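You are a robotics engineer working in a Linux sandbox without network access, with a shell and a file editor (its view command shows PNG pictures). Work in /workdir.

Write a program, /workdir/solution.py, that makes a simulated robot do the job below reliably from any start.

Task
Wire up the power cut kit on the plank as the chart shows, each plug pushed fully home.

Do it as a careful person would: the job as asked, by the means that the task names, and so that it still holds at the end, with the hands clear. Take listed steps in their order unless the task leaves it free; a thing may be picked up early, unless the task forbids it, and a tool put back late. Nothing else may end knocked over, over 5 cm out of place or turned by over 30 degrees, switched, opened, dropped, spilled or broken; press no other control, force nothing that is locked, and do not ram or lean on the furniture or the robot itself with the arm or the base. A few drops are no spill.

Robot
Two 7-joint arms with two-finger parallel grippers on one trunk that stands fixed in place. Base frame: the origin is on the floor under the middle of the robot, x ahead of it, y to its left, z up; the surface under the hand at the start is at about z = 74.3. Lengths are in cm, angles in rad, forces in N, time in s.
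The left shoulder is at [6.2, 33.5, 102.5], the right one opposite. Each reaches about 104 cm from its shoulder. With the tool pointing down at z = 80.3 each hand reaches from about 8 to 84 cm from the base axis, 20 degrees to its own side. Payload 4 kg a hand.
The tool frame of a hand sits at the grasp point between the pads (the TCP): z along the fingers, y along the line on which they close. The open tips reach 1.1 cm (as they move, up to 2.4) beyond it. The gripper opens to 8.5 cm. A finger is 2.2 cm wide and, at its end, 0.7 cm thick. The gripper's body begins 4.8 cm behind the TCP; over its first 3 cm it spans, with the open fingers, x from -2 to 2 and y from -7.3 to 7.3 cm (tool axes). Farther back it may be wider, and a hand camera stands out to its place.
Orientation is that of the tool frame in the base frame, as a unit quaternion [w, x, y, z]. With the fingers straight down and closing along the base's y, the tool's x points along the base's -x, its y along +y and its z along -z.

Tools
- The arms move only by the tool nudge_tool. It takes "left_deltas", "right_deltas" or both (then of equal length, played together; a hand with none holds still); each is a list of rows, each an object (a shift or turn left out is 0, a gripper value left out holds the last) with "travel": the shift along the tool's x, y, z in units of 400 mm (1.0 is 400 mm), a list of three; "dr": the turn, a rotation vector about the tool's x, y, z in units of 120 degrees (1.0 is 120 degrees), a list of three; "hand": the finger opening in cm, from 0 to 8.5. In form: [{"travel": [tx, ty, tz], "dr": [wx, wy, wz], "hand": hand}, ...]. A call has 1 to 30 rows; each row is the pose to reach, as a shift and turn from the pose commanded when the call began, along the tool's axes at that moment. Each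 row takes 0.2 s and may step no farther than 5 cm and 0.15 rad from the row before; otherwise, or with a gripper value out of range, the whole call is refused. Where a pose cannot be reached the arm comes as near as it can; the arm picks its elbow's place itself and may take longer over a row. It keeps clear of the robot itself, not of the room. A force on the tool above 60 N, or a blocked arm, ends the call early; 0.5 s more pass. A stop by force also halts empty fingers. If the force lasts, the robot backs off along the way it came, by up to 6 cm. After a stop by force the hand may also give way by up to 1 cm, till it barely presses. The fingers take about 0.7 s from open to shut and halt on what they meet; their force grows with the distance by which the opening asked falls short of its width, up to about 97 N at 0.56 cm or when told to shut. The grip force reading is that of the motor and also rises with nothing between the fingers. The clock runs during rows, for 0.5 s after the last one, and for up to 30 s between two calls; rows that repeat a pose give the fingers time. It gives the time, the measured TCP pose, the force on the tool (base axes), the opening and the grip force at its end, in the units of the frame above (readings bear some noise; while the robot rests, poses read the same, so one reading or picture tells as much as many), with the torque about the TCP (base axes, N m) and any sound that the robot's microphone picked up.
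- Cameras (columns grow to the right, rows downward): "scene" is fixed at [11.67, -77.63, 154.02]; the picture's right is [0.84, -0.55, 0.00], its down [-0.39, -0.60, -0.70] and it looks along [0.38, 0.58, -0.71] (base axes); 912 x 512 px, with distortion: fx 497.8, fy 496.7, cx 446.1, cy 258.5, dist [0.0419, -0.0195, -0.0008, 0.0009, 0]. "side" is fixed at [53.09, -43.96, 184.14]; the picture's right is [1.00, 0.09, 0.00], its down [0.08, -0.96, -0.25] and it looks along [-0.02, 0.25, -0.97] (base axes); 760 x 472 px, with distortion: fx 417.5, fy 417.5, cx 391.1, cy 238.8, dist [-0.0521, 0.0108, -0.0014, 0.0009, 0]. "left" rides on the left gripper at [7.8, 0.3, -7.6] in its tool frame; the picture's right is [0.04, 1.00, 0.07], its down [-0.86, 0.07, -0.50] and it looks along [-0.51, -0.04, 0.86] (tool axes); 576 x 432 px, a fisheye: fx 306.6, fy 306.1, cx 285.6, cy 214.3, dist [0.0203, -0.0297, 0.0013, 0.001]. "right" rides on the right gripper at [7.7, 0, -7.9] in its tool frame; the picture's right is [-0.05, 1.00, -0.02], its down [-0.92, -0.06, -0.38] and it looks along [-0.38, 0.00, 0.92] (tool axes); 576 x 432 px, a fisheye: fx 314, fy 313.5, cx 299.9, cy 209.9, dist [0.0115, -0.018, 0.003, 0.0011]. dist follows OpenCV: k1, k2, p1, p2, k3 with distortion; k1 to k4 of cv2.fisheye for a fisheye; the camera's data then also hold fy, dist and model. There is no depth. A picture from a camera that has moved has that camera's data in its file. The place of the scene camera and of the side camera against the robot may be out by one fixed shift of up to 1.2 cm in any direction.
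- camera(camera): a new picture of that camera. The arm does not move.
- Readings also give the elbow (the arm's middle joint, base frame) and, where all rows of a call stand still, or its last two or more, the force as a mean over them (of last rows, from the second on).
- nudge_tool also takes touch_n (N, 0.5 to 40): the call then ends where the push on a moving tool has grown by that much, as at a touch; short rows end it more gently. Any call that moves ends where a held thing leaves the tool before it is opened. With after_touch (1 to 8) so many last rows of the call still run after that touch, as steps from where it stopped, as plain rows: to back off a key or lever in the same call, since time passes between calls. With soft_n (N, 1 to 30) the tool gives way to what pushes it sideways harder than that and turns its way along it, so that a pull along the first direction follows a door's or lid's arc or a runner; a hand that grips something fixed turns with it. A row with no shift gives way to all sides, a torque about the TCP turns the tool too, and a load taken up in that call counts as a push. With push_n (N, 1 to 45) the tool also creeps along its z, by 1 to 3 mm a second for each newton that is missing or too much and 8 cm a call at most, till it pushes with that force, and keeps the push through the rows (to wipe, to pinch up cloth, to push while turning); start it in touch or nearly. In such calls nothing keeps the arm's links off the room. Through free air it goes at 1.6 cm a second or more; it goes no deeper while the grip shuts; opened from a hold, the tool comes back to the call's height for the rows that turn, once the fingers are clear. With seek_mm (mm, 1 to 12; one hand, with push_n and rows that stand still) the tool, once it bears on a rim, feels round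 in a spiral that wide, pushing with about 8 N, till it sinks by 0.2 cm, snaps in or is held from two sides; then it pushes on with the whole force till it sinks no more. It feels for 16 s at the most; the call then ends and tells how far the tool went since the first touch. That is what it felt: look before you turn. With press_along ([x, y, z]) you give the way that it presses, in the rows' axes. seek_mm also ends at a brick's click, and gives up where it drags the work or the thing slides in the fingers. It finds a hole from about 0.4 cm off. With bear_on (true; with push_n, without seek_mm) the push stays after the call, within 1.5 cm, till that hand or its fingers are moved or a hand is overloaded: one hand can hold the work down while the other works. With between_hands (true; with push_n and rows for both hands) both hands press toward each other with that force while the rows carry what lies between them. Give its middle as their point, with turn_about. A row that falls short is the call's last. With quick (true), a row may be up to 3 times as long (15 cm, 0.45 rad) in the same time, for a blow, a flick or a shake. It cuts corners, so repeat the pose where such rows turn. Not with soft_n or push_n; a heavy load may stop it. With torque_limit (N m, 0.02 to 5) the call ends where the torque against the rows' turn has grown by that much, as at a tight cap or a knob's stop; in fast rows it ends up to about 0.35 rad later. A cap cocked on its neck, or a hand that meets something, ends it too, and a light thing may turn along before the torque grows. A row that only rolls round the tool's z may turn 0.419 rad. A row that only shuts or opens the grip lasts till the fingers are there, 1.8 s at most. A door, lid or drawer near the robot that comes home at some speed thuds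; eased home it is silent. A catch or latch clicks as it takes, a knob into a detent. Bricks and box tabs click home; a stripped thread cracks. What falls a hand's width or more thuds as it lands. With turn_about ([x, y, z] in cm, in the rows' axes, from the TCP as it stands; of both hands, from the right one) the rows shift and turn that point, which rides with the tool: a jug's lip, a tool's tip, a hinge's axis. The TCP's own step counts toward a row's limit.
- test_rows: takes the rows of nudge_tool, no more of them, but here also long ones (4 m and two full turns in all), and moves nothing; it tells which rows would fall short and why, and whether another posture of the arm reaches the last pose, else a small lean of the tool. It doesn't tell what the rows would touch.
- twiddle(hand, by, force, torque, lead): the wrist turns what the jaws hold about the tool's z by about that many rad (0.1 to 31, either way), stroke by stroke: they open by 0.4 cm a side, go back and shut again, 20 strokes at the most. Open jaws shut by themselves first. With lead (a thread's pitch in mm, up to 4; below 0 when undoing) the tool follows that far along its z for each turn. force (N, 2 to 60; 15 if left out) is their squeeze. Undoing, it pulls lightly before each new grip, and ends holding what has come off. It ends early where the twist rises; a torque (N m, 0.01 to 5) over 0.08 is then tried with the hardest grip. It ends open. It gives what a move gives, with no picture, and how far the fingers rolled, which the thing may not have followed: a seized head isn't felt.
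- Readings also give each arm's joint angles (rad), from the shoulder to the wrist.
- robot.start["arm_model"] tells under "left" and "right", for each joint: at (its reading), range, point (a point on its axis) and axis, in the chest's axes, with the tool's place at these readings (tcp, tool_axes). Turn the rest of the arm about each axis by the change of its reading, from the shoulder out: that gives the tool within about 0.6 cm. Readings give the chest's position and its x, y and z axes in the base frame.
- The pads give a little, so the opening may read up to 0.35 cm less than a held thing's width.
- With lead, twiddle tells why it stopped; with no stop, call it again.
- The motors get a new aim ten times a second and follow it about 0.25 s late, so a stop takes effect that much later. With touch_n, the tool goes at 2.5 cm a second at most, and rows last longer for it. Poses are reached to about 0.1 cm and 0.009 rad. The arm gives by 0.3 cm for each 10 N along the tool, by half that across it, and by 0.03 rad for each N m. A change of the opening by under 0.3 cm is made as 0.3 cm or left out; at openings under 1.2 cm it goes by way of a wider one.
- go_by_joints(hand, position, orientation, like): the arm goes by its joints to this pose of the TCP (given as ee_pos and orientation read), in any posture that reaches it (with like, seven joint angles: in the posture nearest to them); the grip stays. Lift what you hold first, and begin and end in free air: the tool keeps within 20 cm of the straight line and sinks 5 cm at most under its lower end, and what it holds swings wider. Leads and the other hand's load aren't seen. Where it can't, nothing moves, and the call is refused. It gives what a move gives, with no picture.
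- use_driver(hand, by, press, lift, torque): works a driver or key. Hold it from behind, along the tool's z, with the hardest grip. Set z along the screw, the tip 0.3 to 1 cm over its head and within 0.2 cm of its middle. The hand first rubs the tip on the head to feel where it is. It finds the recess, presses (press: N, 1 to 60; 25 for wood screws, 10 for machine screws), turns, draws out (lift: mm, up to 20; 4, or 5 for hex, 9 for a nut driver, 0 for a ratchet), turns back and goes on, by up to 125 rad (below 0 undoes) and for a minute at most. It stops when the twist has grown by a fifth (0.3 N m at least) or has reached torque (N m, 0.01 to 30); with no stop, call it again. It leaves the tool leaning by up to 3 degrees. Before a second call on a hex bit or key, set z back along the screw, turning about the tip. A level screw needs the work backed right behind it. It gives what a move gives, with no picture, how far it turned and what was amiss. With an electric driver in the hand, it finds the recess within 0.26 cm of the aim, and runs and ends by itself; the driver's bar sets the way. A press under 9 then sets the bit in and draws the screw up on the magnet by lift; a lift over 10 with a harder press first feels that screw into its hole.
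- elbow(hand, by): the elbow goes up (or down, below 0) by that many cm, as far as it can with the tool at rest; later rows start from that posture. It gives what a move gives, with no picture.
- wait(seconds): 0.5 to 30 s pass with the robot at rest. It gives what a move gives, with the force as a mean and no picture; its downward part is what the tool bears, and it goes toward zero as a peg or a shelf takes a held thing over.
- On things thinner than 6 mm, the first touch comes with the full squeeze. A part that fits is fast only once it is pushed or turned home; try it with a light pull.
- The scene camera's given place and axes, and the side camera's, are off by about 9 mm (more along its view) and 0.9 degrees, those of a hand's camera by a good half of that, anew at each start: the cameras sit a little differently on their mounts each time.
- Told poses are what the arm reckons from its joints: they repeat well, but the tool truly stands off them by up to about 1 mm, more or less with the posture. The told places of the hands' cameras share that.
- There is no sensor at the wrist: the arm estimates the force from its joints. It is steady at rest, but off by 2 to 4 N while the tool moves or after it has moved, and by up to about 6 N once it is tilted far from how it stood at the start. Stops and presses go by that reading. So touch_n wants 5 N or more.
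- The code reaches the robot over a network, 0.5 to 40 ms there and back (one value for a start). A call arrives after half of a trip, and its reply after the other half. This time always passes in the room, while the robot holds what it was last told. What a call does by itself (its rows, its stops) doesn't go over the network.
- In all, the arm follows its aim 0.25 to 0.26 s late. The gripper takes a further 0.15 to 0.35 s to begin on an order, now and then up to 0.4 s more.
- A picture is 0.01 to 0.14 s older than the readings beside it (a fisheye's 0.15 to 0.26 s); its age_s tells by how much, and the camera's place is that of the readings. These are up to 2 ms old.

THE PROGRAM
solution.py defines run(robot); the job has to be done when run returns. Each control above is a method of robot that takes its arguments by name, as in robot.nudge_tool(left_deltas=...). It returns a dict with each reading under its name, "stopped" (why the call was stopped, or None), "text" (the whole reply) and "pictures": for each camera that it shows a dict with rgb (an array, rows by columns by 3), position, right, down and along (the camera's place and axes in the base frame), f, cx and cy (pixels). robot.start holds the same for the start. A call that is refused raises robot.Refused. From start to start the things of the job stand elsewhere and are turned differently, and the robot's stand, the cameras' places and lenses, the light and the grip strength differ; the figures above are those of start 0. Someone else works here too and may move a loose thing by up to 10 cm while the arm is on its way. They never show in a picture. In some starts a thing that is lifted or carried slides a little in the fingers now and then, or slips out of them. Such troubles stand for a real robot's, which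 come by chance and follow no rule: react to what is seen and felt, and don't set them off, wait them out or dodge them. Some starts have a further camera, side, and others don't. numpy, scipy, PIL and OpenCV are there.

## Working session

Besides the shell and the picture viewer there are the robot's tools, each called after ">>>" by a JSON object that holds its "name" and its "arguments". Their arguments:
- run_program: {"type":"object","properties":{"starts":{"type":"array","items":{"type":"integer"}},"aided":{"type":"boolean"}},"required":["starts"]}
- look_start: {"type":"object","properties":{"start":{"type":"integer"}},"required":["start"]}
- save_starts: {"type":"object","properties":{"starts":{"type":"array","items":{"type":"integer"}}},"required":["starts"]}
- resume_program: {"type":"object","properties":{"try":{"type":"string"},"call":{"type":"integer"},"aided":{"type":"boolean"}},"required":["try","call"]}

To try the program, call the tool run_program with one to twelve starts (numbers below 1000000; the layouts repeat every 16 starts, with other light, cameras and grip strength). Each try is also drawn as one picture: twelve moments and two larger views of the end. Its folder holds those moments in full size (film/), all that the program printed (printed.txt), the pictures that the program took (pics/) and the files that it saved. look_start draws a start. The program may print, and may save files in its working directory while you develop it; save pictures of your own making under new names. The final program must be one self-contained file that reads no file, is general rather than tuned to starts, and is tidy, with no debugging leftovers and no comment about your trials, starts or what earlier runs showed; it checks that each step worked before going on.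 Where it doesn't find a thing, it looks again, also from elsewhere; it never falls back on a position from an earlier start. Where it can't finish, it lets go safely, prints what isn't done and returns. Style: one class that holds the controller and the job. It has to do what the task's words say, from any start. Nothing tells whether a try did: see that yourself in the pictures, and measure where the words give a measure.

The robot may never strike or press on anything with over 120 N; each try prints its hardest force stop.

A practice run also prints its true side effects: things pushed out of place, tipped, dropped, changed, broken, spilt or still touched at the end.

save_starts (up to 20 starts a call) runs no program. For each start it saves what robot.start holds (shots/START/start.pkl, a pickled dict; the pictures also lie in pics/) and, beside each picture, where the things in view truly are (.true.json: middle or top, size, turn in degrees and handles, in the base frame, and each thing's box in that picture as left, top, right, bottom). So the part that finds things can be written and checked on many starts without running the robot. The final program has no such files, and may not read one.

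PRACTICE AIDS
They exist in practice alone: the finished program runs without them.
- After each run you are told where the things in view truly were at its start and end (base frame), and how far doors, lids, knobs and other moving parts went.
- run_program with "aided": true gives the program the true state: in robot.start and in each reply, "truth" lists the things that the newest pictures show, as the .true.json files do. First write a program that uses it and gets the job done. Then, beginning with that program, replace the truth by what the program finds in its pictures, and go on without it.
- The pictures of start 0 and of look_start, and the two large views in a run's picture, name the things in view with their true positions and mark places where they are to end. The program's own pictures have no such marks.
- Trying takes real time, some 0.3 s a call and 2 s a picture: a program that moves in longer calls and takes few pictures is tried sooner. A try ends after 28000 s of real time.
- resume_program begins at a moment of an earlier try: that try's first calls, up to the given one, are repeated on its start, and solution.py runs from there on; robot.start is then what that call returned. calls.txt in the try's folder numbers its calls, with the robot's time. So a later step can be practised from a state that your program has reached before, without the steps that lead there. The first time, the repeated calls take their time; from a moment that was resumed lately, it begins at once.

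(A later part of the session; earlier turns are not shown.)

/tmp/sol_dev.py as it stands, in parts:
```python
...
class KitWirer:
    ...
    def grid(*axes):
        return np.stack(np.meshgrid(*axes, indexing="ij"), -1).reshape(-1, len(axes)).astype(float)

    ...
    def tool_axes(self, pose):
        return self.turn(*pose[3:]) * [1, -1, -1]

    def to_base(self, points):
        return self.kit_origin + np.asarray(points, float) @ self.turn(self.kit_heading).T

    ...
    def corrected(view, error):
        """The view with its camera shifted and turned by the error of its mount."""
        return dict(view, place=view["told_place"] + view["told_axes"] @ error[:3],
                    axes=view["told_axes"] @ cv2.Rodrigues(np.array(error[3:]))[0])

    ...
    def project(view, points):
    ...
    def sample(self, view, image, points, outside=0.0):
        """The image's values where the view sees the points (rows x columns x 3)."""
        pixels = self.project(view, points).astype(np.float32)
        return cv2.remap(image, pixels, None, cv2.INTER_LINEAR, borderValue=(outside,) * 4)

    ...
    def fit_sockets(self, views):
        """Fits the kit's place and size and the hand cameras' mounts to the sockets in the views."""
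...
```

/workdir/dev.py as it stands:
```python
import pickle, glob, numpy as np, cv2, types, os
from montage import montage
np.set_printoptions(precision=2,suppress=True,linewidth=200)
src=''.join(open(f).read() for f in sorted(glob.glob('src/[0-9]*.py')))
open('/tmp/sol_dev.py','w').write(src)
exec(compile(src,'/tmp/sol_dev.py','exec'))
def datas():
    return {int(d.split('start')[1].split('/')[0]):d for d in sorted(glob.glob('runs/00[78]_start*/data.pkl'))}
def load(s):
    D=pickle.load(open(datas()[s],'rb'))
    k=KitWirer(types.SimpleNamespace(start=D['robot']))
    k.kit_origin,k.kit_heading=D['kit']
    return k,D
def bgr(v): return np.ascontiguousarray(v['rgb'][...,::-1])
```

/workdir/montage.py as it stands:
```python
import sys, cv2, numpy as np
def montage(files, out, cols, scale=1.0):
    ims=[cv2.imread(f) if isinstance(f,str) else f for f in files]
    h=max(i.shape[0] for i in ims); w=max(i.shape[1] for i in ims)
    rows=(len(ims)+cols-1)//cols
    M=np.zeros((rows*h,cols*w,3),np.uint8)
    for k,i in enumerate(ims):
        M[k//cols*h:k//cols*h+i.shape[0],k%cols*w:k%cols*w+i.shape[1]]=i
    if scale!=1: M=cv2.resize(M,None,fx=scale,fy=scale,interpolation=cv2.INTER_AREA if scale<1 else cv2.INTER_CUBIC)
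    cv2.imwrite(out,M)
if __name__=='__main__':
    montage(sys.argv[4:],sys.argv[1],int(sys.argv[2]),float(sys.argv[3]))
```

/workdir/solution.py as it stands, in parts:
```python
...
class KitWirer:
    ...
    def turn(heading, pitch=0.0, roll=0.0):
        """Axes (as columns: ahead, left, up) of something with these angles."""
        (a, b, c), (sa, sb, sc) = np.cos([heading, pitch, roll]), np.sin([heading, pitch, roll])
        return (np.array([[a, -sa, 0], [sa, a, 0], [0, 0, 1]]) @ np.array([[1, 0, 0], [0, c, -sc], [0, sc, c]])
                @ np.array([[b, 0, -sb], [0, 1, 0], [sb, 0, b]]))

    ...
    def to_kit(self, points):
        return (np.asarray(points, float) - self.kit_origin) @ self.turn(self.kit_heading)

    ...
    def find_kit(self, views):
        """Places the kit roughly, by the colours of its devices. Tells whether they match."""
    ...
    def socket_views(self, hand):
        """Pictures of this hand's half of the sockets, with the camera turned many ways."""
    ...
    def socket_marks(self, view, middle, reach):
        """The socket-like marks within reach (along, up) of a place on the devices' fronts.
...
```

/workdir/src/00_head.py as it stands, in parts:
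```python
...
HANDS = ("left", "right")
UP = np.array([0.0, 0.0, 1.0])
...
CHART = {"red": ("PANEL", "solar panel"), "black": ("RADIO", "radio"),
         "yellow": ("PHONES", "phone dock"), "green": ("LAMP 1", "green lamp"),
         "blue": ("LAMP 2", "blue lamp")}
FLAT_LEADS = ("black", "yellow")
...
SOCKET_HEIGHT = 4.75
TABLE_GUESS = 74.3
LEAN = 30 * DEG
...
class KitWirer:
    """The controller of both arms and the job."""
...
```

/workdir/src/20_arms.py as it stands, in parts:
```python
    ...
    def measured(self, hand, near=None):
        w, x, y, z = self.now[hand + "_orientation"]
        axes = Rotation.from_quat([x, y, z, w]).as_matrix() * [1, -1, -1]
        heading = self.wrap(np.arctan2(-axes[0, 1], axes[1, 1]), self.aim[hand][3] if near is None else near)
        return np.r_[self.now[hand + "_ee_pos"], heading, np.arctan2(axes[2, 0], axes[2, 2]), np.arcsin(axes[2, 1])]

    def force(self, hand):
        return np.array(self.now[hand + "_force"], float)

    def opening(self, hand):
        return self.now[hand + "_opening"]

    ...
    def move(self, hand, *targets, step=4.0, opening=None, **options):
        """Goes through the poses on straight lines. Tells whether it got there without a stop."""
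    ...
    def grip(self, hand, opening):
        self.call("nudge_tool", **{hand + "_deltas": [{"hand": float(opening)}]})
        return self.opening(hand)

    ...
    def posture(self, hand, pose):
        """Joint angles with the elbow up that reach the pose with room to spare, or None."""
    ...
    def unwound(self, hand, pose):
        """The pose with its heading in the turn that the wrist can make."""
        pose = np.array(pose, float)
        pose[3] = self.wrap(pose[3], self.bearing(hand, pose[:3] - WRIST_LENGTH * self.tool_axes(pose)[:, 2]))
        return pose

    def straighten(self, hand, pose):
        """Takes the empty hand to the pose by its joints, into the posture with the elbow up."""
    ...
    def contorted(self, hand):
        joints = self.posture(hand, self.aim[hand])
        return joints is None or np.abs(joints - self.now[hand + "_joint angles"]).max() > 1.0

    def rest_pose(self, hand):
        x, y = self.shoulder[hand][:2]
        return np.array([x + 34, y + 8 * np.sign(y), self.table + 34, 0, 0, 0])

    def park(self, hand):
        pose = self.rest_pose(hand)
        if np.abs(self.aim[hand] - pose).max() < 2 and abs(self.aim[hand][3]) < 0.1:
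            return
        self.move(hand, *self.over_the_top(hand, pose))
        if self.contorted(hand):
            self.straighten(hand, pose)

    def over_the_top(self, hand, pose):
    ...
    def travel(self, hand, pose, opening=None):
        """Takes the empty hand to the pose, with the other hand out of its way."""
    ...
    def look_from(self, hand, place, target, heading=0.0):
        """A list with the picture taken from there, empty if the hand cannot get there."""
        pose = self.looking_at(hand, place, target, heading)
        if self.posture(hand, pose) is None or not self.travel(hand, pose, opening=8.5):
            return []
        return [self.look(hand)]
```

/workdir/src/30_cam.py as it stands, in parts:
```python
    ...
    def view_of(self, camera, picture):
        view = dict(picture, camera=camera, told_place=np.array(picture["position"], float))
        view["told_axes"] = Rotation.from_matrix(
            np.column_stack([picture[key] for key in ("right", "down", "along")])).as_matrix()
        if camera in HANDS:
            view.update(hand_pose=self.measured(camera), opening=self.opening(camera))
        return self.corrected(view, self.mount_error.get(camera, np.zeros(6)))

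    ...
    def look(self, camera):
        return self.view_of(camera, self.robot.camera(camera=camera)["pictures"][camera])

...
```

View /workdir/v/a.png

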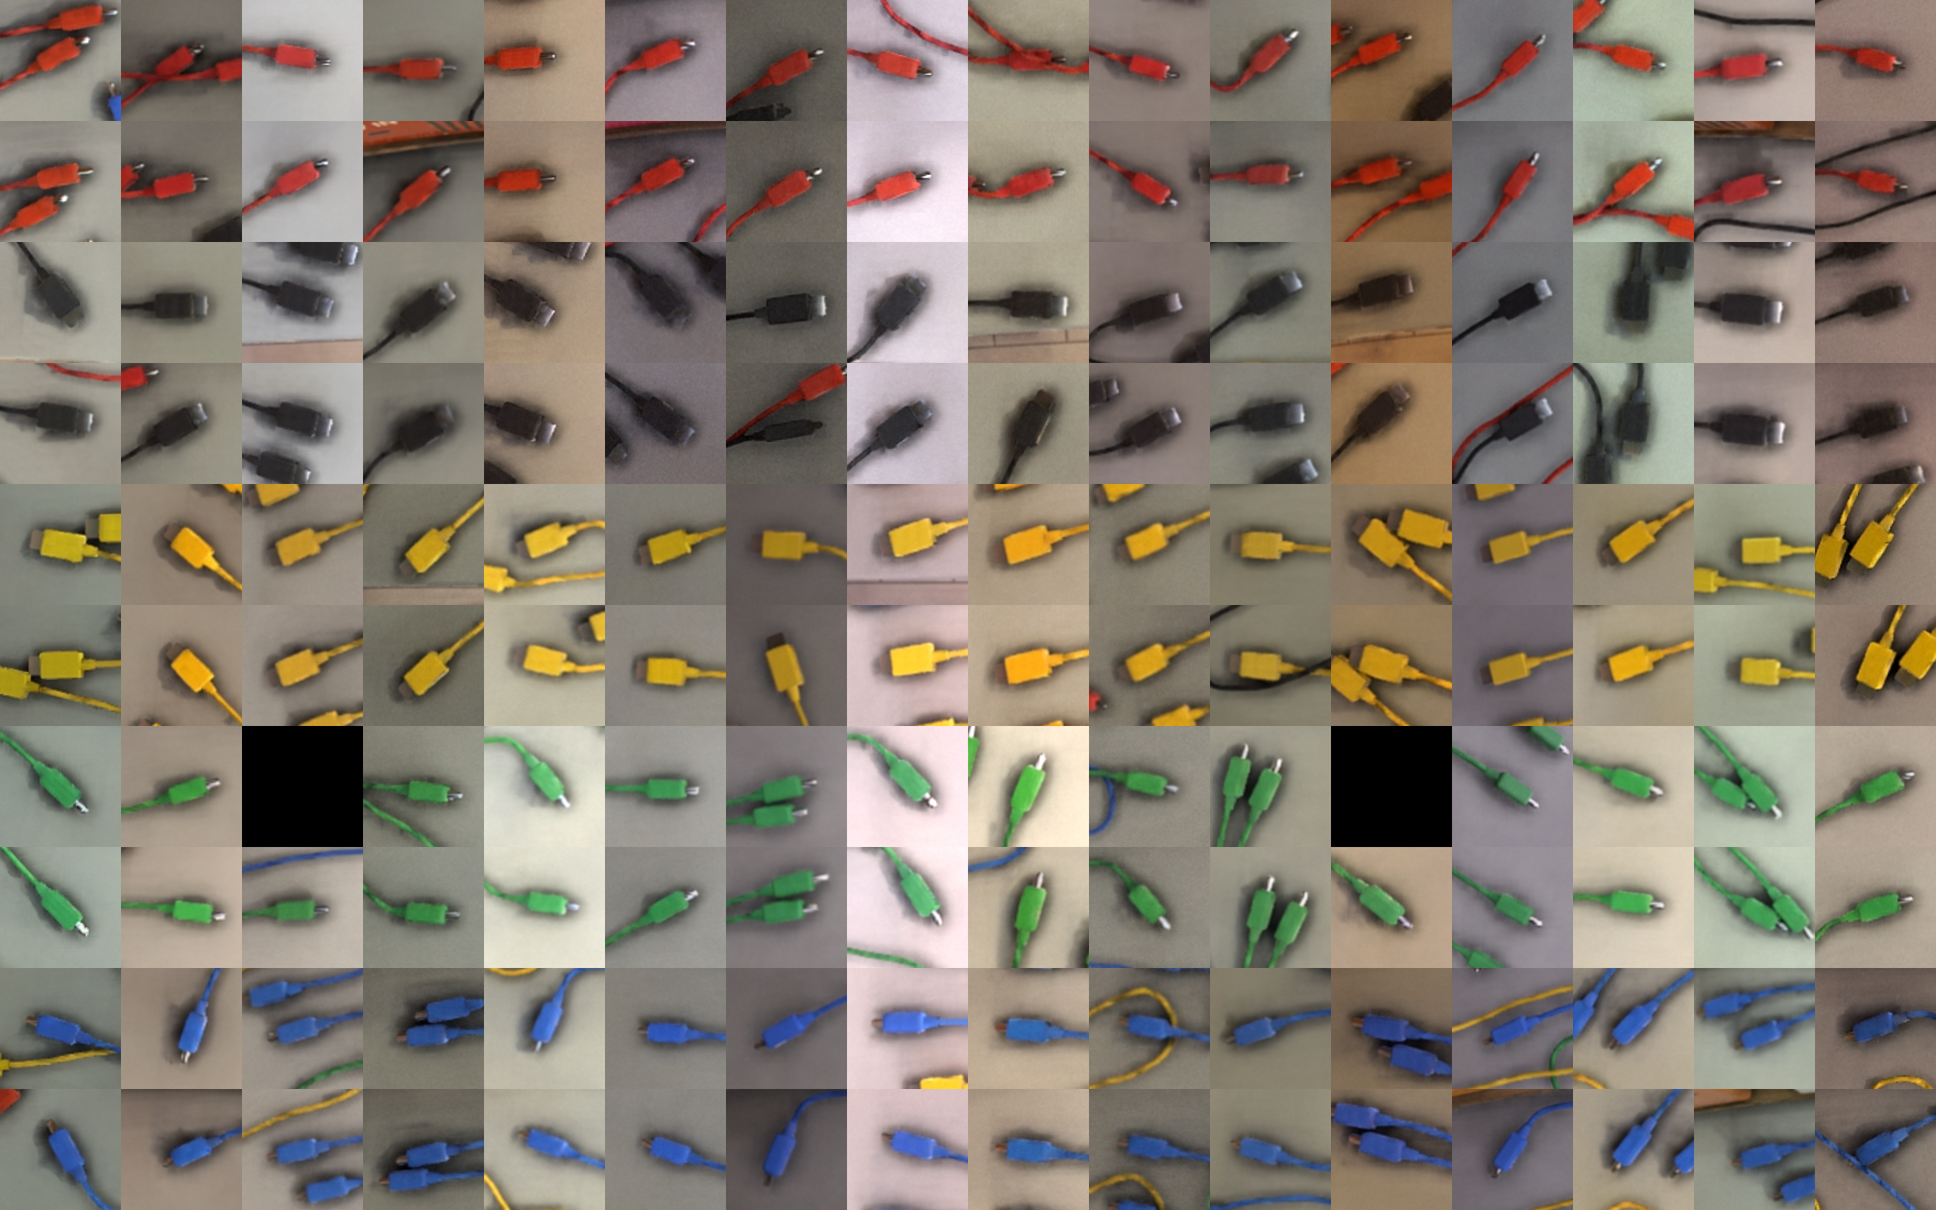

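```bash
cd /workdir && cat >> dev.py <<'E'
SLACK=.1
ALL=(0,17,2,19,4,21,6,23,8,25,10,27,12,29,14,31)
def loadfit(s):
    k,D=load(s); f='/tmp/fit%d.pkl'%s
    if not os.path.exists(f):
        k.fit_sockets(D['cal']); k.table=np.median([t['foot_top_z'][0] for t in D['truth'] if t['name'].endswith('plug')]); k.kit_origin[2]=k.table
        pickle.dump({a:getattr(k,a) for a in ('scale','kit_heading','table','kit_origin','mount_error','socket') if hasattr(k,a)},open(f,'wb'))
    k.__dict__.update(pickle.load(open(f,'rb')))
    c=lambda v:k.corrected(v,k.mount_error[v['camera']])
    D['survey']=[c(v) for v in D['survey']]; D['cal']=[c(v) for v in D['cal']]; D['close']=[(t,[c(v) for v in vs]) for t,vs in D['close']]
    return k,D
E
cat > src/50_leads.py <<'E'

    # ------------------------------------------------------------- seeing the leads

    def hand_mask(self, view):
        """Where the hand's own fingers, or the lens's rim, hide the room."""
        rows, columns = np.indices(view["rgb"].shape[:2])
        mask = (np.hypot(columns - view["cx"], rows - view["cy"]) > 0.93 * view["f"]).astype(np.uint8)
        pose, half = view["hand_pose"], view["opening"] / 2
        tip = self.finger_reach(view["opening"])
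        for side in (-1, 1):
            for x, inner, outer, back, front in ((1.2, half - 0.05, half + 0.9, 4, -0.1), (1.6, half, half + 2.6, 6, 1.6),
                                                 (2.1, 0, half + 3.6, 8, 3.6)):
                box = self.grid([-x, x], side * np.linspace(inner, outer, 4), [tip - back, tip - front])
                pixels = self.project(view, pose[:3] + box @ self.tool_axes(pose).T)
                cv2.fillConvexPoly(mask, cv2.convexHull(pixels[pixels[:, 0] > -999].round().astype(np.int32)), 1)
        return mask > 0

    @staticmethod
    def finger_reach(opening):
        """How far the fingertips reach beyond the TCP."""
        return 2.4 - 1.3 * (opening / 8.5) ** 2.8

    def table_mask(self, view):
        """Where the view shows the table in front of the plank."""
        mask = np.zeros(view["rgb"].shape[:2], np.uint8)
        tile = self.grid([0, 1], [0, 1], [0]) * [(PLANK_FRONT - TABLE_FRONT) / 7, 5, 0]
        corners = self.grid(TABLE_FRONT + tile[-1, 0] * np.arange(7), np.arange(-TABLE_SIDE, TABLE_SIDE, 5), [0])
        for pixels in self.project(view, self.to_base(corners[:, None] + tile)):
            if pixels.min() > -999:
                cv2.fillConvexPoly(mask, cv2.convexHull(pixels.round().astype(np.int32)), 1)
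        return mask > 0

    def against_table(self, view):
        """The picture's colours as multiples of the bare table's colour nearby."""
        rgb = cv2.GaussianBlur(view["rgb"].astype(np.float32), (0, 0), 0.6) + 1
        table = self.table_mask(view) & ~self.hand_mask(view)
        white = np.median(rgb[table] if table.any() else rgb.reshape(-1, 3), 0)
        ratio = rgb / white
        for least in (0.55, 0.85):
            bare = (table & (ratio.min(2) > least) & (ratio.min(2) > 0.85 * ratio.max(2))).astype(np.float32)
            ratio = rgb * (cv2.blur(bare, (71, 71))[..., None] + 0.01) / (cv2.blur(rgb * bare[..., None], (71, 71)) + 0.01 * white)
        return ratio
E
sed -i 's/^TABLE_GUESS = 74.3/TABLE_GUESS = 74.3\nPLANK_FRONT, TABLE_FRONT, TABLE_SIDE = -1.8, -29.0, 62.5/' src/00_head.py
cat > t6.py <<'E'
from dev import *
C={}; ims=[]
for s in ALL:
    k,D=loadfit(s)
    for i,(t,vs) in enumerate(D['close']):
        for v in vs:
            r=k.against_table(v); p=np.array(t['centre'])+[0,0,.4]
            C.setdefault(t['name'],[]).append(k.sample(v,r,p[None,None])[0,0])
        if i in(2,) and vs:
            im=np.clip(r[...,::-1]*150,0,255).astype(np.uint8); im[k.hand_mask(v),2]=120; im[~k.table_mask(v),0]=200; ims.append(im)
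for n,c in C.items():
    c=np.array(c); h=cv2.cvtColor(c[None],cv2.COLOR_RGB2HSV)[0]
    print(n); print(np.percentile(np.c_[c,h,c.max(1)-c.min(1)],[0,3,50,97,100],axis=0))
montage(ims[:12],'v/a.png',4,.8)
E
python t6.py
```

```text
red plug
[[  0.85   0.29   0.15   0.21   0.52   0.85   0.56]
 [  1.01   0.31   0.17   0.88   0.53   1.01   0.58]
 [  1.2    0.41   0.34   6.58   0.7    1.2    0.87]
 [  1.5    0.57   0.57 358.83   0.86   1.5    1.14]
 [  1.56   0.73   0.71 359.6    0.88   1.56   1.21]]
black plug
[[  0.23   0.22   0.21   5.27   0.02   0.23   0.01]
 [  0.25   0.24   0.25  34.53   0.05   0.25   0.01]
 [  0.35   0.35   0.35 243.28   0.08   0.36   0.03]
 [  0.52   0.51   0.55 339.53   0.16   0.55   0.08]
 [  0.64   0.64   0.69 354.15   0.18   0.69   0.08]]
yellow plug
[[ 1.24  1.07  0.05 42.73  0.59  1.24  0.72]
 [ 1.26  1.09  0.09 43.26  0.62  1.26  0.85]
 [ 1.48  1.25  0.35 46.89  0.76  1.48  1.13]
 [ 1.8   1.51  0.59 54.02  0.95  1.8   1.53]
 [ 1.83  1.55  0.6  60.06  0.96  1.83  1.56]]
green plug
[[  0.32   0.73   0.36 119.71   0.39   0.73   0.34]
 [  0.34   0.82   0.4  121.15   0.41   0.82   0.36]
 [  0.47   0.96   0.6  135.58   0.5    0.96   0.49]
 [  0.63   1.15   0.77 143.81   0.63   1.15   0.64]
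 [  0.66   1.18   0.83 148.69   0.64   1.18   0.67]]
blue plug
[[  0.28   0.56   1.13 216.7    0.59   1.13   0.71]
 [  0.29   0.59   1.16 218.9    0.6    1.16   0.78]
 [  0.45   0.72   1.42 222.68   0.69   1.42   0.96]
 [  0.62   0.9    1.68 227.07   0.78   1.68   1.21]
 [  0.64   0.9    1.79 228.46   0.79   1.79   1.26]]
```

View /workdir/v/a.png

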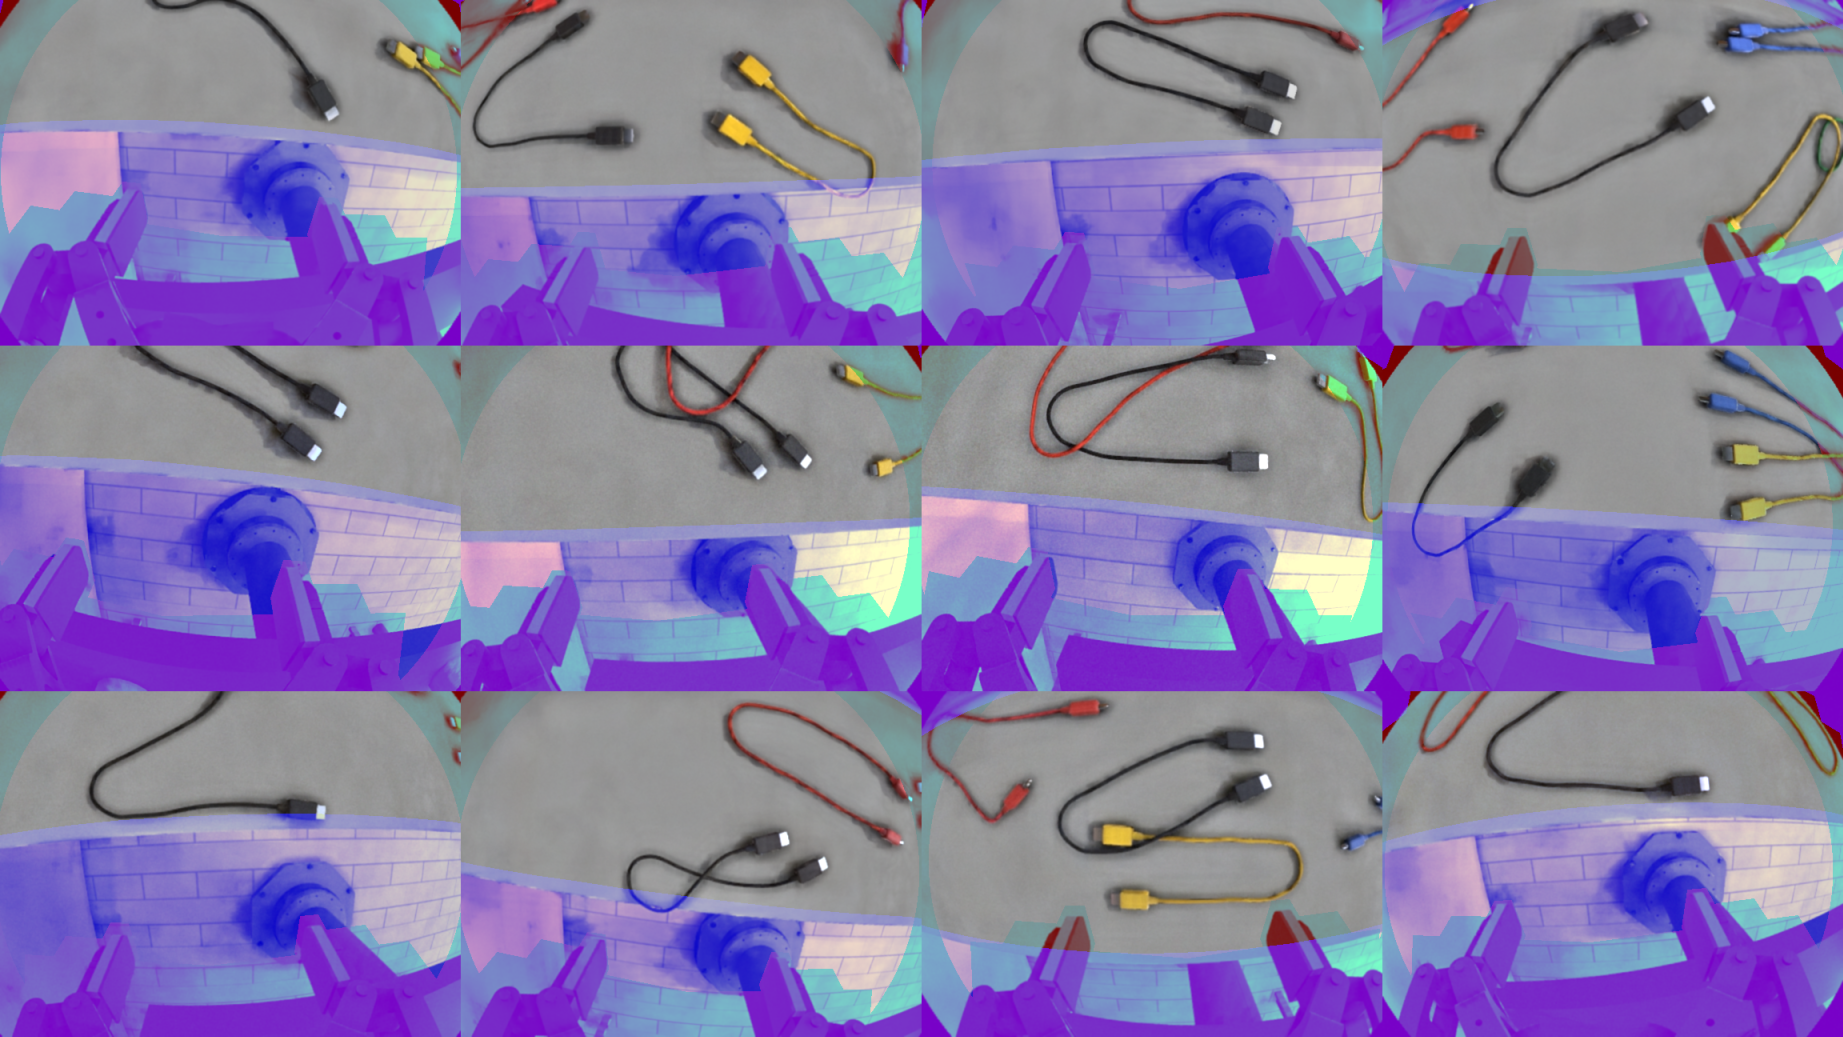

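```bash
cd /workdir && python - <<'E'
s=open('src/30_cam.py').read()
s=s.replace('''        return self.view_of(camera, self.robot.camera''','''        self.call("wait", seconds=0.7)
        return self.view_of(camera, self.robot.camera''')
open('src/30_cam.py','w').write(s)
s=open('src/20_arms.py').read()
s=s.replace('''                if self.contorted(hand):
                    self.call("elbow", hand=hand, by=30)
''','')
open('src/20_arms.py','w').write(s)
E
sed -i 's/-1.8, -29.0, 62.5/-1.8, -30.0, 62.5/' src/00_head.py
cat > src/collect.py <<'E'

import pickle, time
SLACK=.1
np.set_printoptions(precision=2,suppress=True,linewidth=200)
def run(robot):
    t0=time.time()
    k=KitWirer(robot); D={'truth':robot.start['truth'],'stages':[],'held':[]}
    cl=k.call; LOG=open('log.txt','w'); S=[]
    def log(*a): print(*a,file=LOG,flush=True)
    def call(c,**kw):
        r=cl(c,**kw); h=kw.get('hand') or ('left' if 'left_deltas' in kw else 'right')
        if c!='wait': log('  ',c[:5],h,k.measured(h),k.force(h),np.array(k.now[h+'_joint angles']),k.opening(h),k.now['clock'],(k.now['stopped'] or '')[:70],k.now.get('heard') or '')
        return r
    k.call=call
    lk=k.look
    def look(c):
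        v=lk(c)
        if c in HANDS: v['joints']=k.now[c+'_joint angles']
        return v
    k.look=look
    D['start']=[k.view_of(c,p) for c,p in robot.start['pictures'].items()]
    k.find_kit(D['start']); D['kit']=(k.kit_origin,k.kit_heading); D['robot']={a:b for a,b in robot.start.items()}
    for h in HANDS: k.straighten(h,k.rest_pose(h))
    D['cal']=k.socket_views('left')+k.socket_views('right')
    log(k.fit_sockets(D['cal']),k.dbg[1:],k.table)
    k.table=np.median([t['foot_top_z'][0] for t in D['truth'] if t['name'].endswith('plug')]); k.kit_origin[2]=k.table; log(k.table)
    ahead=k.turn(k.kit_heading)[:,0]
    def survey():
        V=[]
        for h,us in (('left',(36,12)),('right',(-12,-36))):
            for u in us: V+=k.look_from(h,(-12,u,36),(-14,u,0))
        for h in HANDS: k.park(h)
        T=robot.camera(camera='scene')['truth']; D['stages'].append((T,V)); return T
    def insert(h,name,tipoff):
        s=k.socket[name]; pose=np.r_[s,k.kit_heading,LEAN,0]; pose[:3]-=k.tool_axes(pose)@tipoff
        at=lambda d,y=0,z=0: pose+np.r_[k.turn(k.kit_heading)@[d,y,z],0,0,0]
        def tip():
            m=k.measured(h); return (m[:3]+k.tool_axes(m)@tipoff-s)@k.turn(k.kit_heading)
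        up=k.aim[h].copy(); up[2]=k.table+8.5
        back=up.copy(); q=k.to_kit(up[:3]); q[0]=min(q[0],-8); back[:3]=k.to_base(q)
        ok=k.move(h,up,back,at(-5,0,1.5),at(-2),step=2,touch_n=15)
        v=k.look(h); D['held'].append((name,v,robot.camera(camera='scene')['truth']))
        mk=[m for m in k.socket_marks(v,k.to_kit(s),(1,1.5))]; log('marks',[(m[1],m[2]-k.to_kit(s)) for m in mk])
        T=[t for t in D['held'][-1][2] if t['name'].endswith('plug')]; t=min(T,key=lambda t:np.linalg.norm(np.array(t['centre'])-at(-2)[:3]))
        log('held truth',t,(np.array(t['centre'])-s)@k.turn(k.kit_heading))
        y0=(mk[0][2]-k.to_kit(s))[1] if mk else 0
        for n,(y,z) in enumerate([(0,0),(0,.15),(0,-.15),(.15,0),(-.15,0),(0,.3),(0,-.3)]):
            k.move(h,at(-.5,y+y0,z))
            k.move(h,at(1.3,y+y0,z),step=.1,touch_n=8); log('poke',n,tip(),k.force(h)@k.turn(k.kit_heading))
            if tip()[0]<.25: continue
            k.sounds=[]; base=k.aim[h].copy()
            for d in np.arange(.3,2.2,.3):
                ok=k.move(h,base+np.r_[ahead*d,0,0,0],step=.15); f=k.force(h)@k.turn(k.kit_heading); log('push',tip(),f,k.sounds)
                if k.sounds or f[0]<-38 or not ok: break
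            S.append('%s:%s%d%s%.0f'%(name,h[0],n,'S' if k.sounds else 'X',-f[0]))
            k.move(h,k.measured(h)); return
        S.append(name+':miss'); k.move(h,at(-6)); 
    for lead in ('red','black','yellow','green','blue'):
        for name in CHART[lead]:
            T=[t for t in survey() if t['name']==lead+' plug']; log('=====',lead,name,T)
            T=[t for t in T if min(np.linalg.norm(np.array(t['centre'])-k.socket[n]) for n in CHART[lead])>2.5]
            opts=[]
            for t in T:
                for h in HANDS:
                    hd=np.radians(t['yaw']+90); g=np.r_[np.array(t['centre'])+k.turn(hd)@[-1.3,0,2.72-min(t['size'])/2],hd,LEAN,0]; g[2]=max(g[2]-.1,k.table+2.72); g=k.unwound(h,g)
                    a,b=k.posture(h,g),k.posture(h,np.r_[k.socket[name]-3*ahead+2*UP,k.kit_heading,LEAN,0])
                    if a is not None and b is not None: opts.append((np.linalg.norm(g[:3]-k.socket[name])/30+abs(a[6])*.3+abs(b[6]),h,g))
            if not opts: S.append(name+':none'); continue
            _,h,g=min(opts,key=lambda o:o[0]); flat=lead in FLAT_LEADS
            k.travel(h,g+[0,0,4,0,0,0],opening=2.7 if flat else 2.2); D['held'].append(('hover',k.look(h),T))
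            k.move(h,g,step=.5,touch_n=8); o=k.grip(h,0); D['held'].append(('grasp',k.look(h),T)); log('opening',o)
            if o>.9: insert(h,name,k.tool_axes(np.r_[0,0,0,0,LEAN,0]).T@[3.52,0,-2.22 if flat else -2.12])
            else: S.append(name+':empty')
            k.grip(h,o+1); k.move(h,k.aim[h]+np.r_[-3*ahead+6*UP,0,0,0],step=2)
    survey()
    pickle.dump(D,open('data.pkl','wb'))
    print(S,round(time.time()-t0))
E
cat src/[0-9]*.py src/collect.py > solution.py
```

```text
(no output)
```

>>> {"name": "run_program", "arguments": {"starts": [0,2,4,23,25,12], "aided": true}}

```text
start 0: the program ran to its end; ended at 821 s after 473 calls; force stops 0; side effects: none; picture: runs/010_start0/film.png
truly, at the start (base frame, cm): red lead middle [59.0, 4.6, 74.6]; red plug middle [58.2, -6.4, 74.9], turned -161.0 degrees; red plug middle [60.3, -8.2, 74.9], turned -178.0 degrees; black lead middle [53.1, 20.3, 74.6]; black plug middle [43.0, 12.8, 74.8], turned 119.0 degrees; black plug middle [54.5, 12.3, 74.8], turned 163.0 degrees; yellow lead middle [43.9, -7.4, 74.6]; yellow plug middle [47.3, 3.5, 74.8], turned -25.0 degrees; yellow plug middle [47.4, -0.3, 74.8], turned -13.0 degrees; green lead middle [52.8, -50.4, 74.6]; green plug middle [42.1, -54.4, 74.9], turned 125.0 degrees; green plug middle [46.1, -60.6, 74.9], turned 123.0 degrees; blue lead middle [43.9, -18.3, 74.6]; blue plug middle [48.3, -6.3, 74.9], turned -31.0 degrees; blue plug middle [53.9, -10.2, 74.9], turned -73.0 degrees
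truly, at the end (base frame, cm): red lead middle [53.3, 12.0, 75.0]; red plug middle [62.8, 15.4, 75.0], turned -96.0 degrees; red plug middle [58.9, 0.6, 74.9], turned -164.0 degrees; black lead middle [44.8, 13.8, 73.2]; black plug middle [35.8, 13.1, 62.9], turned 57.0 degrees; black plug middle [60.9, 11.6, 74.9], turned -88.0 degrees; yellow lead middle [53.9, -42.4, 75.6]; yellow plug middle [60.8, -31.9, 79.0], turned -93.0 degrees; yellow plug middle [46.3, -44.5, 75.2], turned -44.0 degrees; green lead middle [54.5, -29.8, 76.0]; green plug middle [63.3, -17.0, 79.0], turned -97.0 degrees; green plug middle [54.7, -47.9, 74.9], turned -41.0 degrees; blue lead middle [39.2, -48.0, 74.7]; blue plug middle [52.2, -45.3, 75.1], turned -82.0 degrees; blue plug middle [51.6, -51.0, 74.9], turned -106.0 degrees
['PANEL:miss', 'solar panel:miss', 'RADIO:miss', 'radio:miss', 'PHONES:miss', 'phone dock:r1X27', 'LAMP 1:r0S21', 'green lamp:miss', 'LAMP 2:empty', 'blue lamp:miss'] 1004

start 2: the program ran to its end; ended at 683 s after 405 calls; force stops 0; side effects: none; picture: runs/010_start2/film.png
truly, at the start (base frame, cm): red lead middle [59.1, 5.4, 73.6]; red plug middle [53.0, -5.7, 73.9], turned 152.0 degrees; red plug middle [60.8, -6.8, 73.9], turned -169.0 degrees; black lead middle [54.9, 13.5, 73.5]; black plug middle [47.7, 6.8, 73.8], turned 145.0 degrees; black plug middle [50.3, 4.3, 73.8], turned 147.0 degrees; yellow lead middle [58.5, -27.0, 73.5]; yellow plug middle [54.3, -17.8, 73.8], turned 12.0 degrees; yellow plug middle [58.6, -16.9, 73.8], turned 12.0 degrees; green lead middle [40.4, -28.8, 73.6]; green plug middle [35.0, -42.2, 73.9], turned 157.0 degrees; green plug middle [47.5, -36.9, 73.9], turned 172.0 degrees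; blue lead middle [53.4, -40.8, 73.5]; blue plug middle [50.7, -29.0, 73.9], turned 5.0 degrees; blue plug middle [53.5, -27.4, 73.9], turned 1.0 degrees
truly, at the end (base frame, cm): red lead middle [68.7, 8.1, 76.0]; red plug middle [77.5, 18.7, 78.0], turned -104.0 degrees; red plug middle [70.7, -8.9, 78.0], turned -105.0 degrees; black lead middle [53.1, -6.2, 75.6]; black plug middle [39.9, -0.7, 67.7], turned 78.0 degrees; black plug middle [69.5, -13.3, 78.1], turned -104.0 degrees; yellow lead middle [62.5, -28.3, 75.9]; yellow plug middle [63.5, -36.6, 77.9], turned -102.0 degrees; yellow plug middle [68.4, -17.7, 78.0], turned -103.0 degrees; green lead middle [56.8, -35.9, 76.5]; green plug middle [61.1, -46.7, 78.0], turned -107.0 degrees; green plug middle [67.3, -22.0, 78.0], turned -107.0 degrees; blue lead middle [48.6, -55.6, 73.6]; blue plug middle [55.4, -51.0, 73.9], turned -79.0 degrees; blue plug middle [52.5, -41.7, 73.9], turned -12.0 degrees
['PANEL:l0S10', 'solar panel:l0S10', 'RADIO:l1S19', 'radio:empty', 'PHONES:r0S12', 'phone dock:r0S11', 'LAMP 1:l1S12', 'green lamp:r0S11', 'LAMP 2:empty', 'blue lamp:miss'] 633

start 4: the program ran to its end; ended at 797 s after 490 calls; force stops 0; side effects: none; picture: runs/010_start4/film.png
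truly, at the start (base frame, cm): red lead middle [55.7, 25.4, 73.7]; red plug middle [54.9, 13.0, 74.0], turned -173.0 degrees; red plug middle [59.3, 13.5, 74.0], turned -173.0 degrees; black lead middle [50.0, 25.0, 73.7]; black plug middle [44.3, 16.6, 73.8], turned 153.0 degrees; black plug middle [48.1, 15.0, 73.8], turned 163.0 degrees; yellow lead middle [58.3, -15.2, 73.7]; yellow plug middle [60.5, -8.5, 73.9], turned 25.0 degrees; yellow plug middle [57.6, -4.2, 73.8], turned -10.0 degrees; green lead middle [56.9, -38.4, 74.1]; green plug middle [49.3, -42.3, 74.3], turned 131.0 degrees; green plug middle [52.5, -50.5, 74.0], turned 175.0 degrees; blue lead middle [59.8, -31.4, 73.7]; blue plug middle [51.7, -22.4, 74.0], turned 71.0 degrees; blue plug middle [64.1, -17.7, 74.0], turned -17.0 degrees
truly, at the end (base frame, cm): red lead middle [58.8, 18.7, 75.8]; red plug middle [58.1, 34.0, 74.1], turned 140.0 degrees; red plug middle [69.2, 6.7, 78.1], turned -89.0 degrees; black lead middle [55.2, 25.1, 74.8]; black plug middle [44.1, 16.4, 73.8], turned 142.0 degrees; black plug middle [68.7, 21.7, 78.1], turned -88.0 degrees; yellow lead middle [59.4, -16.1, 73.7]; yellow plug middle [60.0, -28.4, 73.9], turned -151.0 degrees; yellow plug middle [66.8, -5.4, 73.8], turned -52.0 degrees; green lead middle [57.3, -18.9, 74.6]; green plug middle [61.9, -7.7, 74.0], turned 155.0 degrees; green plug middle [62.6, -30.8, 74.5], turned -107.0 degrees; blue lead middle [58.9, -31.4, 74.9]; blue plug middle [51.4, -17.6, 74.0], turned 36.0 degrees; blue plug middle [64.6, -43.2, 74.2], turned 52.0 degrees
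['PANEL:l1S30', 'solar panel:miss', 'RADIO:miss', 'radio:l1S29', 'PHONES:r0X29', 'phone dock:miss', 'LAMP 1:miss', 'green lamp:miss', 'LAMP 2:miss', 'blue lamp:miss'] 913

start 23: the program ran to its end; ended at 753 s after 468 calls; force stops 0; side effects: none; picture: runs/010_start23/film.png
truly, at the start (base frame, cm): red lead middle [58.0, 41.7, 75.2]; red plug middle [53.4, 36.9, 75.6], turned 173.0 degrees; red plug middle [56.3, 27.5, 75.6], turned -153.0 degrees; black lead middle [35.5, 41.7, 75.0]; black plug middle [40.1, 31.9, 75.4], turned -122.0 degrees; black plug middle [44.8, 37.9, 75.4], turned -138.0 degrees; yellow lead middle [46.1, 4.5, 75.4]; yellow plug middle [41.0, 13.0, 75.4], turned 22.0 degrees; yellow plug middle [45.4, 14.8, 75.4], turned 12.0 degrees; green lead middle [54.4, -17.3, 75.2]; green plug middle [49.0, -29.1, 75.6], turned 139.0 degrees; green plug middle [55.6, -26.0, 75.6], turned 130.0 degrees; blue lead middle [50.7, 4.3, 75.2]; blue plug middle [49.3, 17.5, 75.6], turned 5.0 degrees; blue plug middle [54.1, 16.5, 75.6], turned -11.0 degrees
truly, at the end (base frame, cm): red lead middle [54.8, 35.3, 76.4]; red plug middle [53.4, 31.1, 75.6], turned -61.0 degrees; red plug middle [66.2, 27.2, 79.6], turned -84.0 degrees; black lead middle [59.9, 34.2, 77.6]; black plug middle [64.5, 42.3, 79.7], turned -84.0 degrees; black plug middle [66.7, 22.8, 79.5], turned -84.0 degrees; yellow lead middle [58.8, -7.5, 77.1]; yellow plug middle [50.2, 0.2, 75.5], turned 28.0 degrees; yellow plug middle [69.3, -0.9, 79.6], turned -83.0 degrees; green lead middle [57.0, -11.0, 76.0]; green plug middle [54.1, -24.2, 75.6], turned 152.0 degrees; green plug middle [70.3, -11.3, 79.6], turned -84.0 degrees; blue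 lead middle [56.6, -7.3, 76.3]; blue plug middle [50.9, 14.0, 75.6], turned 13.0 degrees; blue plug middle [71.4, -21.3, 79.6], turned -84.0 degrees
['PANEL:l0S26', 'solar panel:miss', 'RADIO:l0S15', 'radio:l0S14', 'PHONES:miss', 'phone dock:r0S14', 'LAMP 1:miss', 'green lamp:r0S27', 'LAMP 2:miss', 'blue lamp:r5S23'] 871

start 25: the program ran to its end; ended at 640 s after 405 calls; force stops 0; side effects: none; picture: runs/010_start25/film.png
truly, at the start (base frame, cm): red lead middle [58.3, 12.3, 73.7]; red plug middle [50.7, 2.2, 74.0], turned 161.0 degrees; red plug middle [56.3, 0.4, 74.0], turned 147.0 degrees; black lead middle [46.2, 24.1, 73.8]; black plug middle [49.6, 17.5, 74.0], turned -166.0 degrees; black plug middle [46.9, 13.1, 73.9], turned -155.0 degrees; yellow lead middle [56.8, -15.1, 73.7]; yellow plug middle [53.0, -5.8, 73.9], turned 10.0 degrees; yellow plug middle [57.3, -5.1, 73.9], turned 10.0 degrees; green lead middle [56.8, -33.3, 73.9]; green plug middle [51.0, -44.6, 74.0], turned 152.0 degrees; green plug middle [57.9, -42.0, 74.0], turned 117.0 degrees; blue lead middle [54.1, -32.7, 73.7]; blue plug middle [57.5, -20.2, 74.1], turned -25.0 degrees; blue plug middle [61.5, -22.1, 74.0], turned -25.0 degrees
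truly, at the end (base frame, cm): red lead middle [66.2, 21.0, 76.0]; red plug middle [73.5, 32.6, 78.1], turned -98.0 degrees; red plug middle [69.7, 4.0, 78.0], turned -98.0 degrees; black lead middle [64.2, 10.6, 77.1]; black plug middle [71.6, 19.1, 78.1], turned -98.0 degrees; black plug middle [69.2, -0.3, 78.1], turned -99.0 degrees; yellow lead middle [54.4, -24.1, 74.7]; yellow plug middle [53.6, -11.9, 73.9], turned -7.0 degrees; yellow plug middle [66.1, -24.0, 78.0], turned -97.0 degrees; green lead middle [54.6, -31.6, 74.0]; green plug middle [51.9, -42.6, 74.1], turned 151.0 degrees; green plug middle [57.4, -42.2, 74.0], turned 157.0 degrees; blue lead middle [57.6, -29.1, 76.3]; blue plug middle [63.4, -44.3, 78.0], turned -98.0 degrees; blue plug middle [67.6, -13.2, 78.0], turned -97.0 degrees
['PANEL:l0S9', 'solar panel:l0S23', 'RADIO:l0S12', 'radio:l0S20', 'PHONES:r0X28', 'phone dock:r0S17', 'LAMP 1:empty', 'green lamp:empty', 'LAMP 2:r0S12', 'blue lamp:r0S17'] 634

start 12: the program ran to its end; ended at 664 s after 417 calls; force stops 0; side effects: none; picture: runs/010_start12/film.png
truly, at the start (base frame, cm): red lead middle [56.5, 18.7, 74.3]; red plug middle [59.3, 5.3, 74.6], turned -150.0 degrees; red plug middle [64.6, 11.2, 74.6], turned -137.0 degrees; black lead middle [50.3, 24.0, 74.4]; black plug middle [51.2, 12.0, 74.5], turned -165.0 degrees; black plug middle [58.6, 19.4, 74.5], turned -164.0 degrees; yellow lead middle [57.1, -16.5, 74.4]; yellow plug middle [54.6, -6.7, 74.5], turned 1.0 degrees; yellow plug middle [59.0, -6.6, 74.5], turned 1.0 degrees; green lead middle [49.9, -24.0, 74.3]; green plug middle [40.5, -30.7, 74.6], turned 137.0 degrees; green plug middle [43.7, -33.8, 74.6], turned 137.0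 degrees; blue lead middle [61.5, -27.9, 74.4]; blue plug middle [57.9, -15.5, 74.6], turned 9.0 degrees; blue plug middle [63.8, -15.6, 74.6], turned 41.0 degrees
truly, at the end (base frame, cm): red lead middle [64.8, 20.4, 76.6]; red plug middle [72.5, 33.3, 78.6], turned -95.0 degrees; red plug middle [68.5, 5.3, 78.2], turned -113.0 degrees; black lead middle [65.1, 14.3, 76.8]; black plug middle [70.8, 19.9, 78.6], turned -97.0 degrees; black plug middle [68.2, 0.9, 78.5], turned -111.0 degrees; yellow lead middle [58.2, -16.7, 75.8]; yellow plug middle [53.6, -2.9, 74.5], turned 18.0 degrees; yellow plug middle [65.9, -23.2, 78.7], turned -97.0 degrees; green lead middle [55.1, -17.7, 76.1]; green plug middle [66.9, -8.1, 78.6], turned -96.0 degrees; green plug middle [45.1, -34.1, 74.7], turned -138.0 degrees; blue lead middle [61.2, -34.0, 74.5]; blue plug middle [61.7, -42.1, 75.0], turned -179.0 degrees; blue plug middle [62.7, -18.6, 74.6], turned 24.0 degrees
['PANEL:l0X33', 'solar panel:l1S24', 'RADIO:l0X32', 'radio:l0S14', 'PHONES:r0X29', 'phone dock:r1S16', 'LAMP 1:l0X32', 'green lamp:empty', 'LAMP 2:empty', 'blue lamp:r0X37'] 644
```

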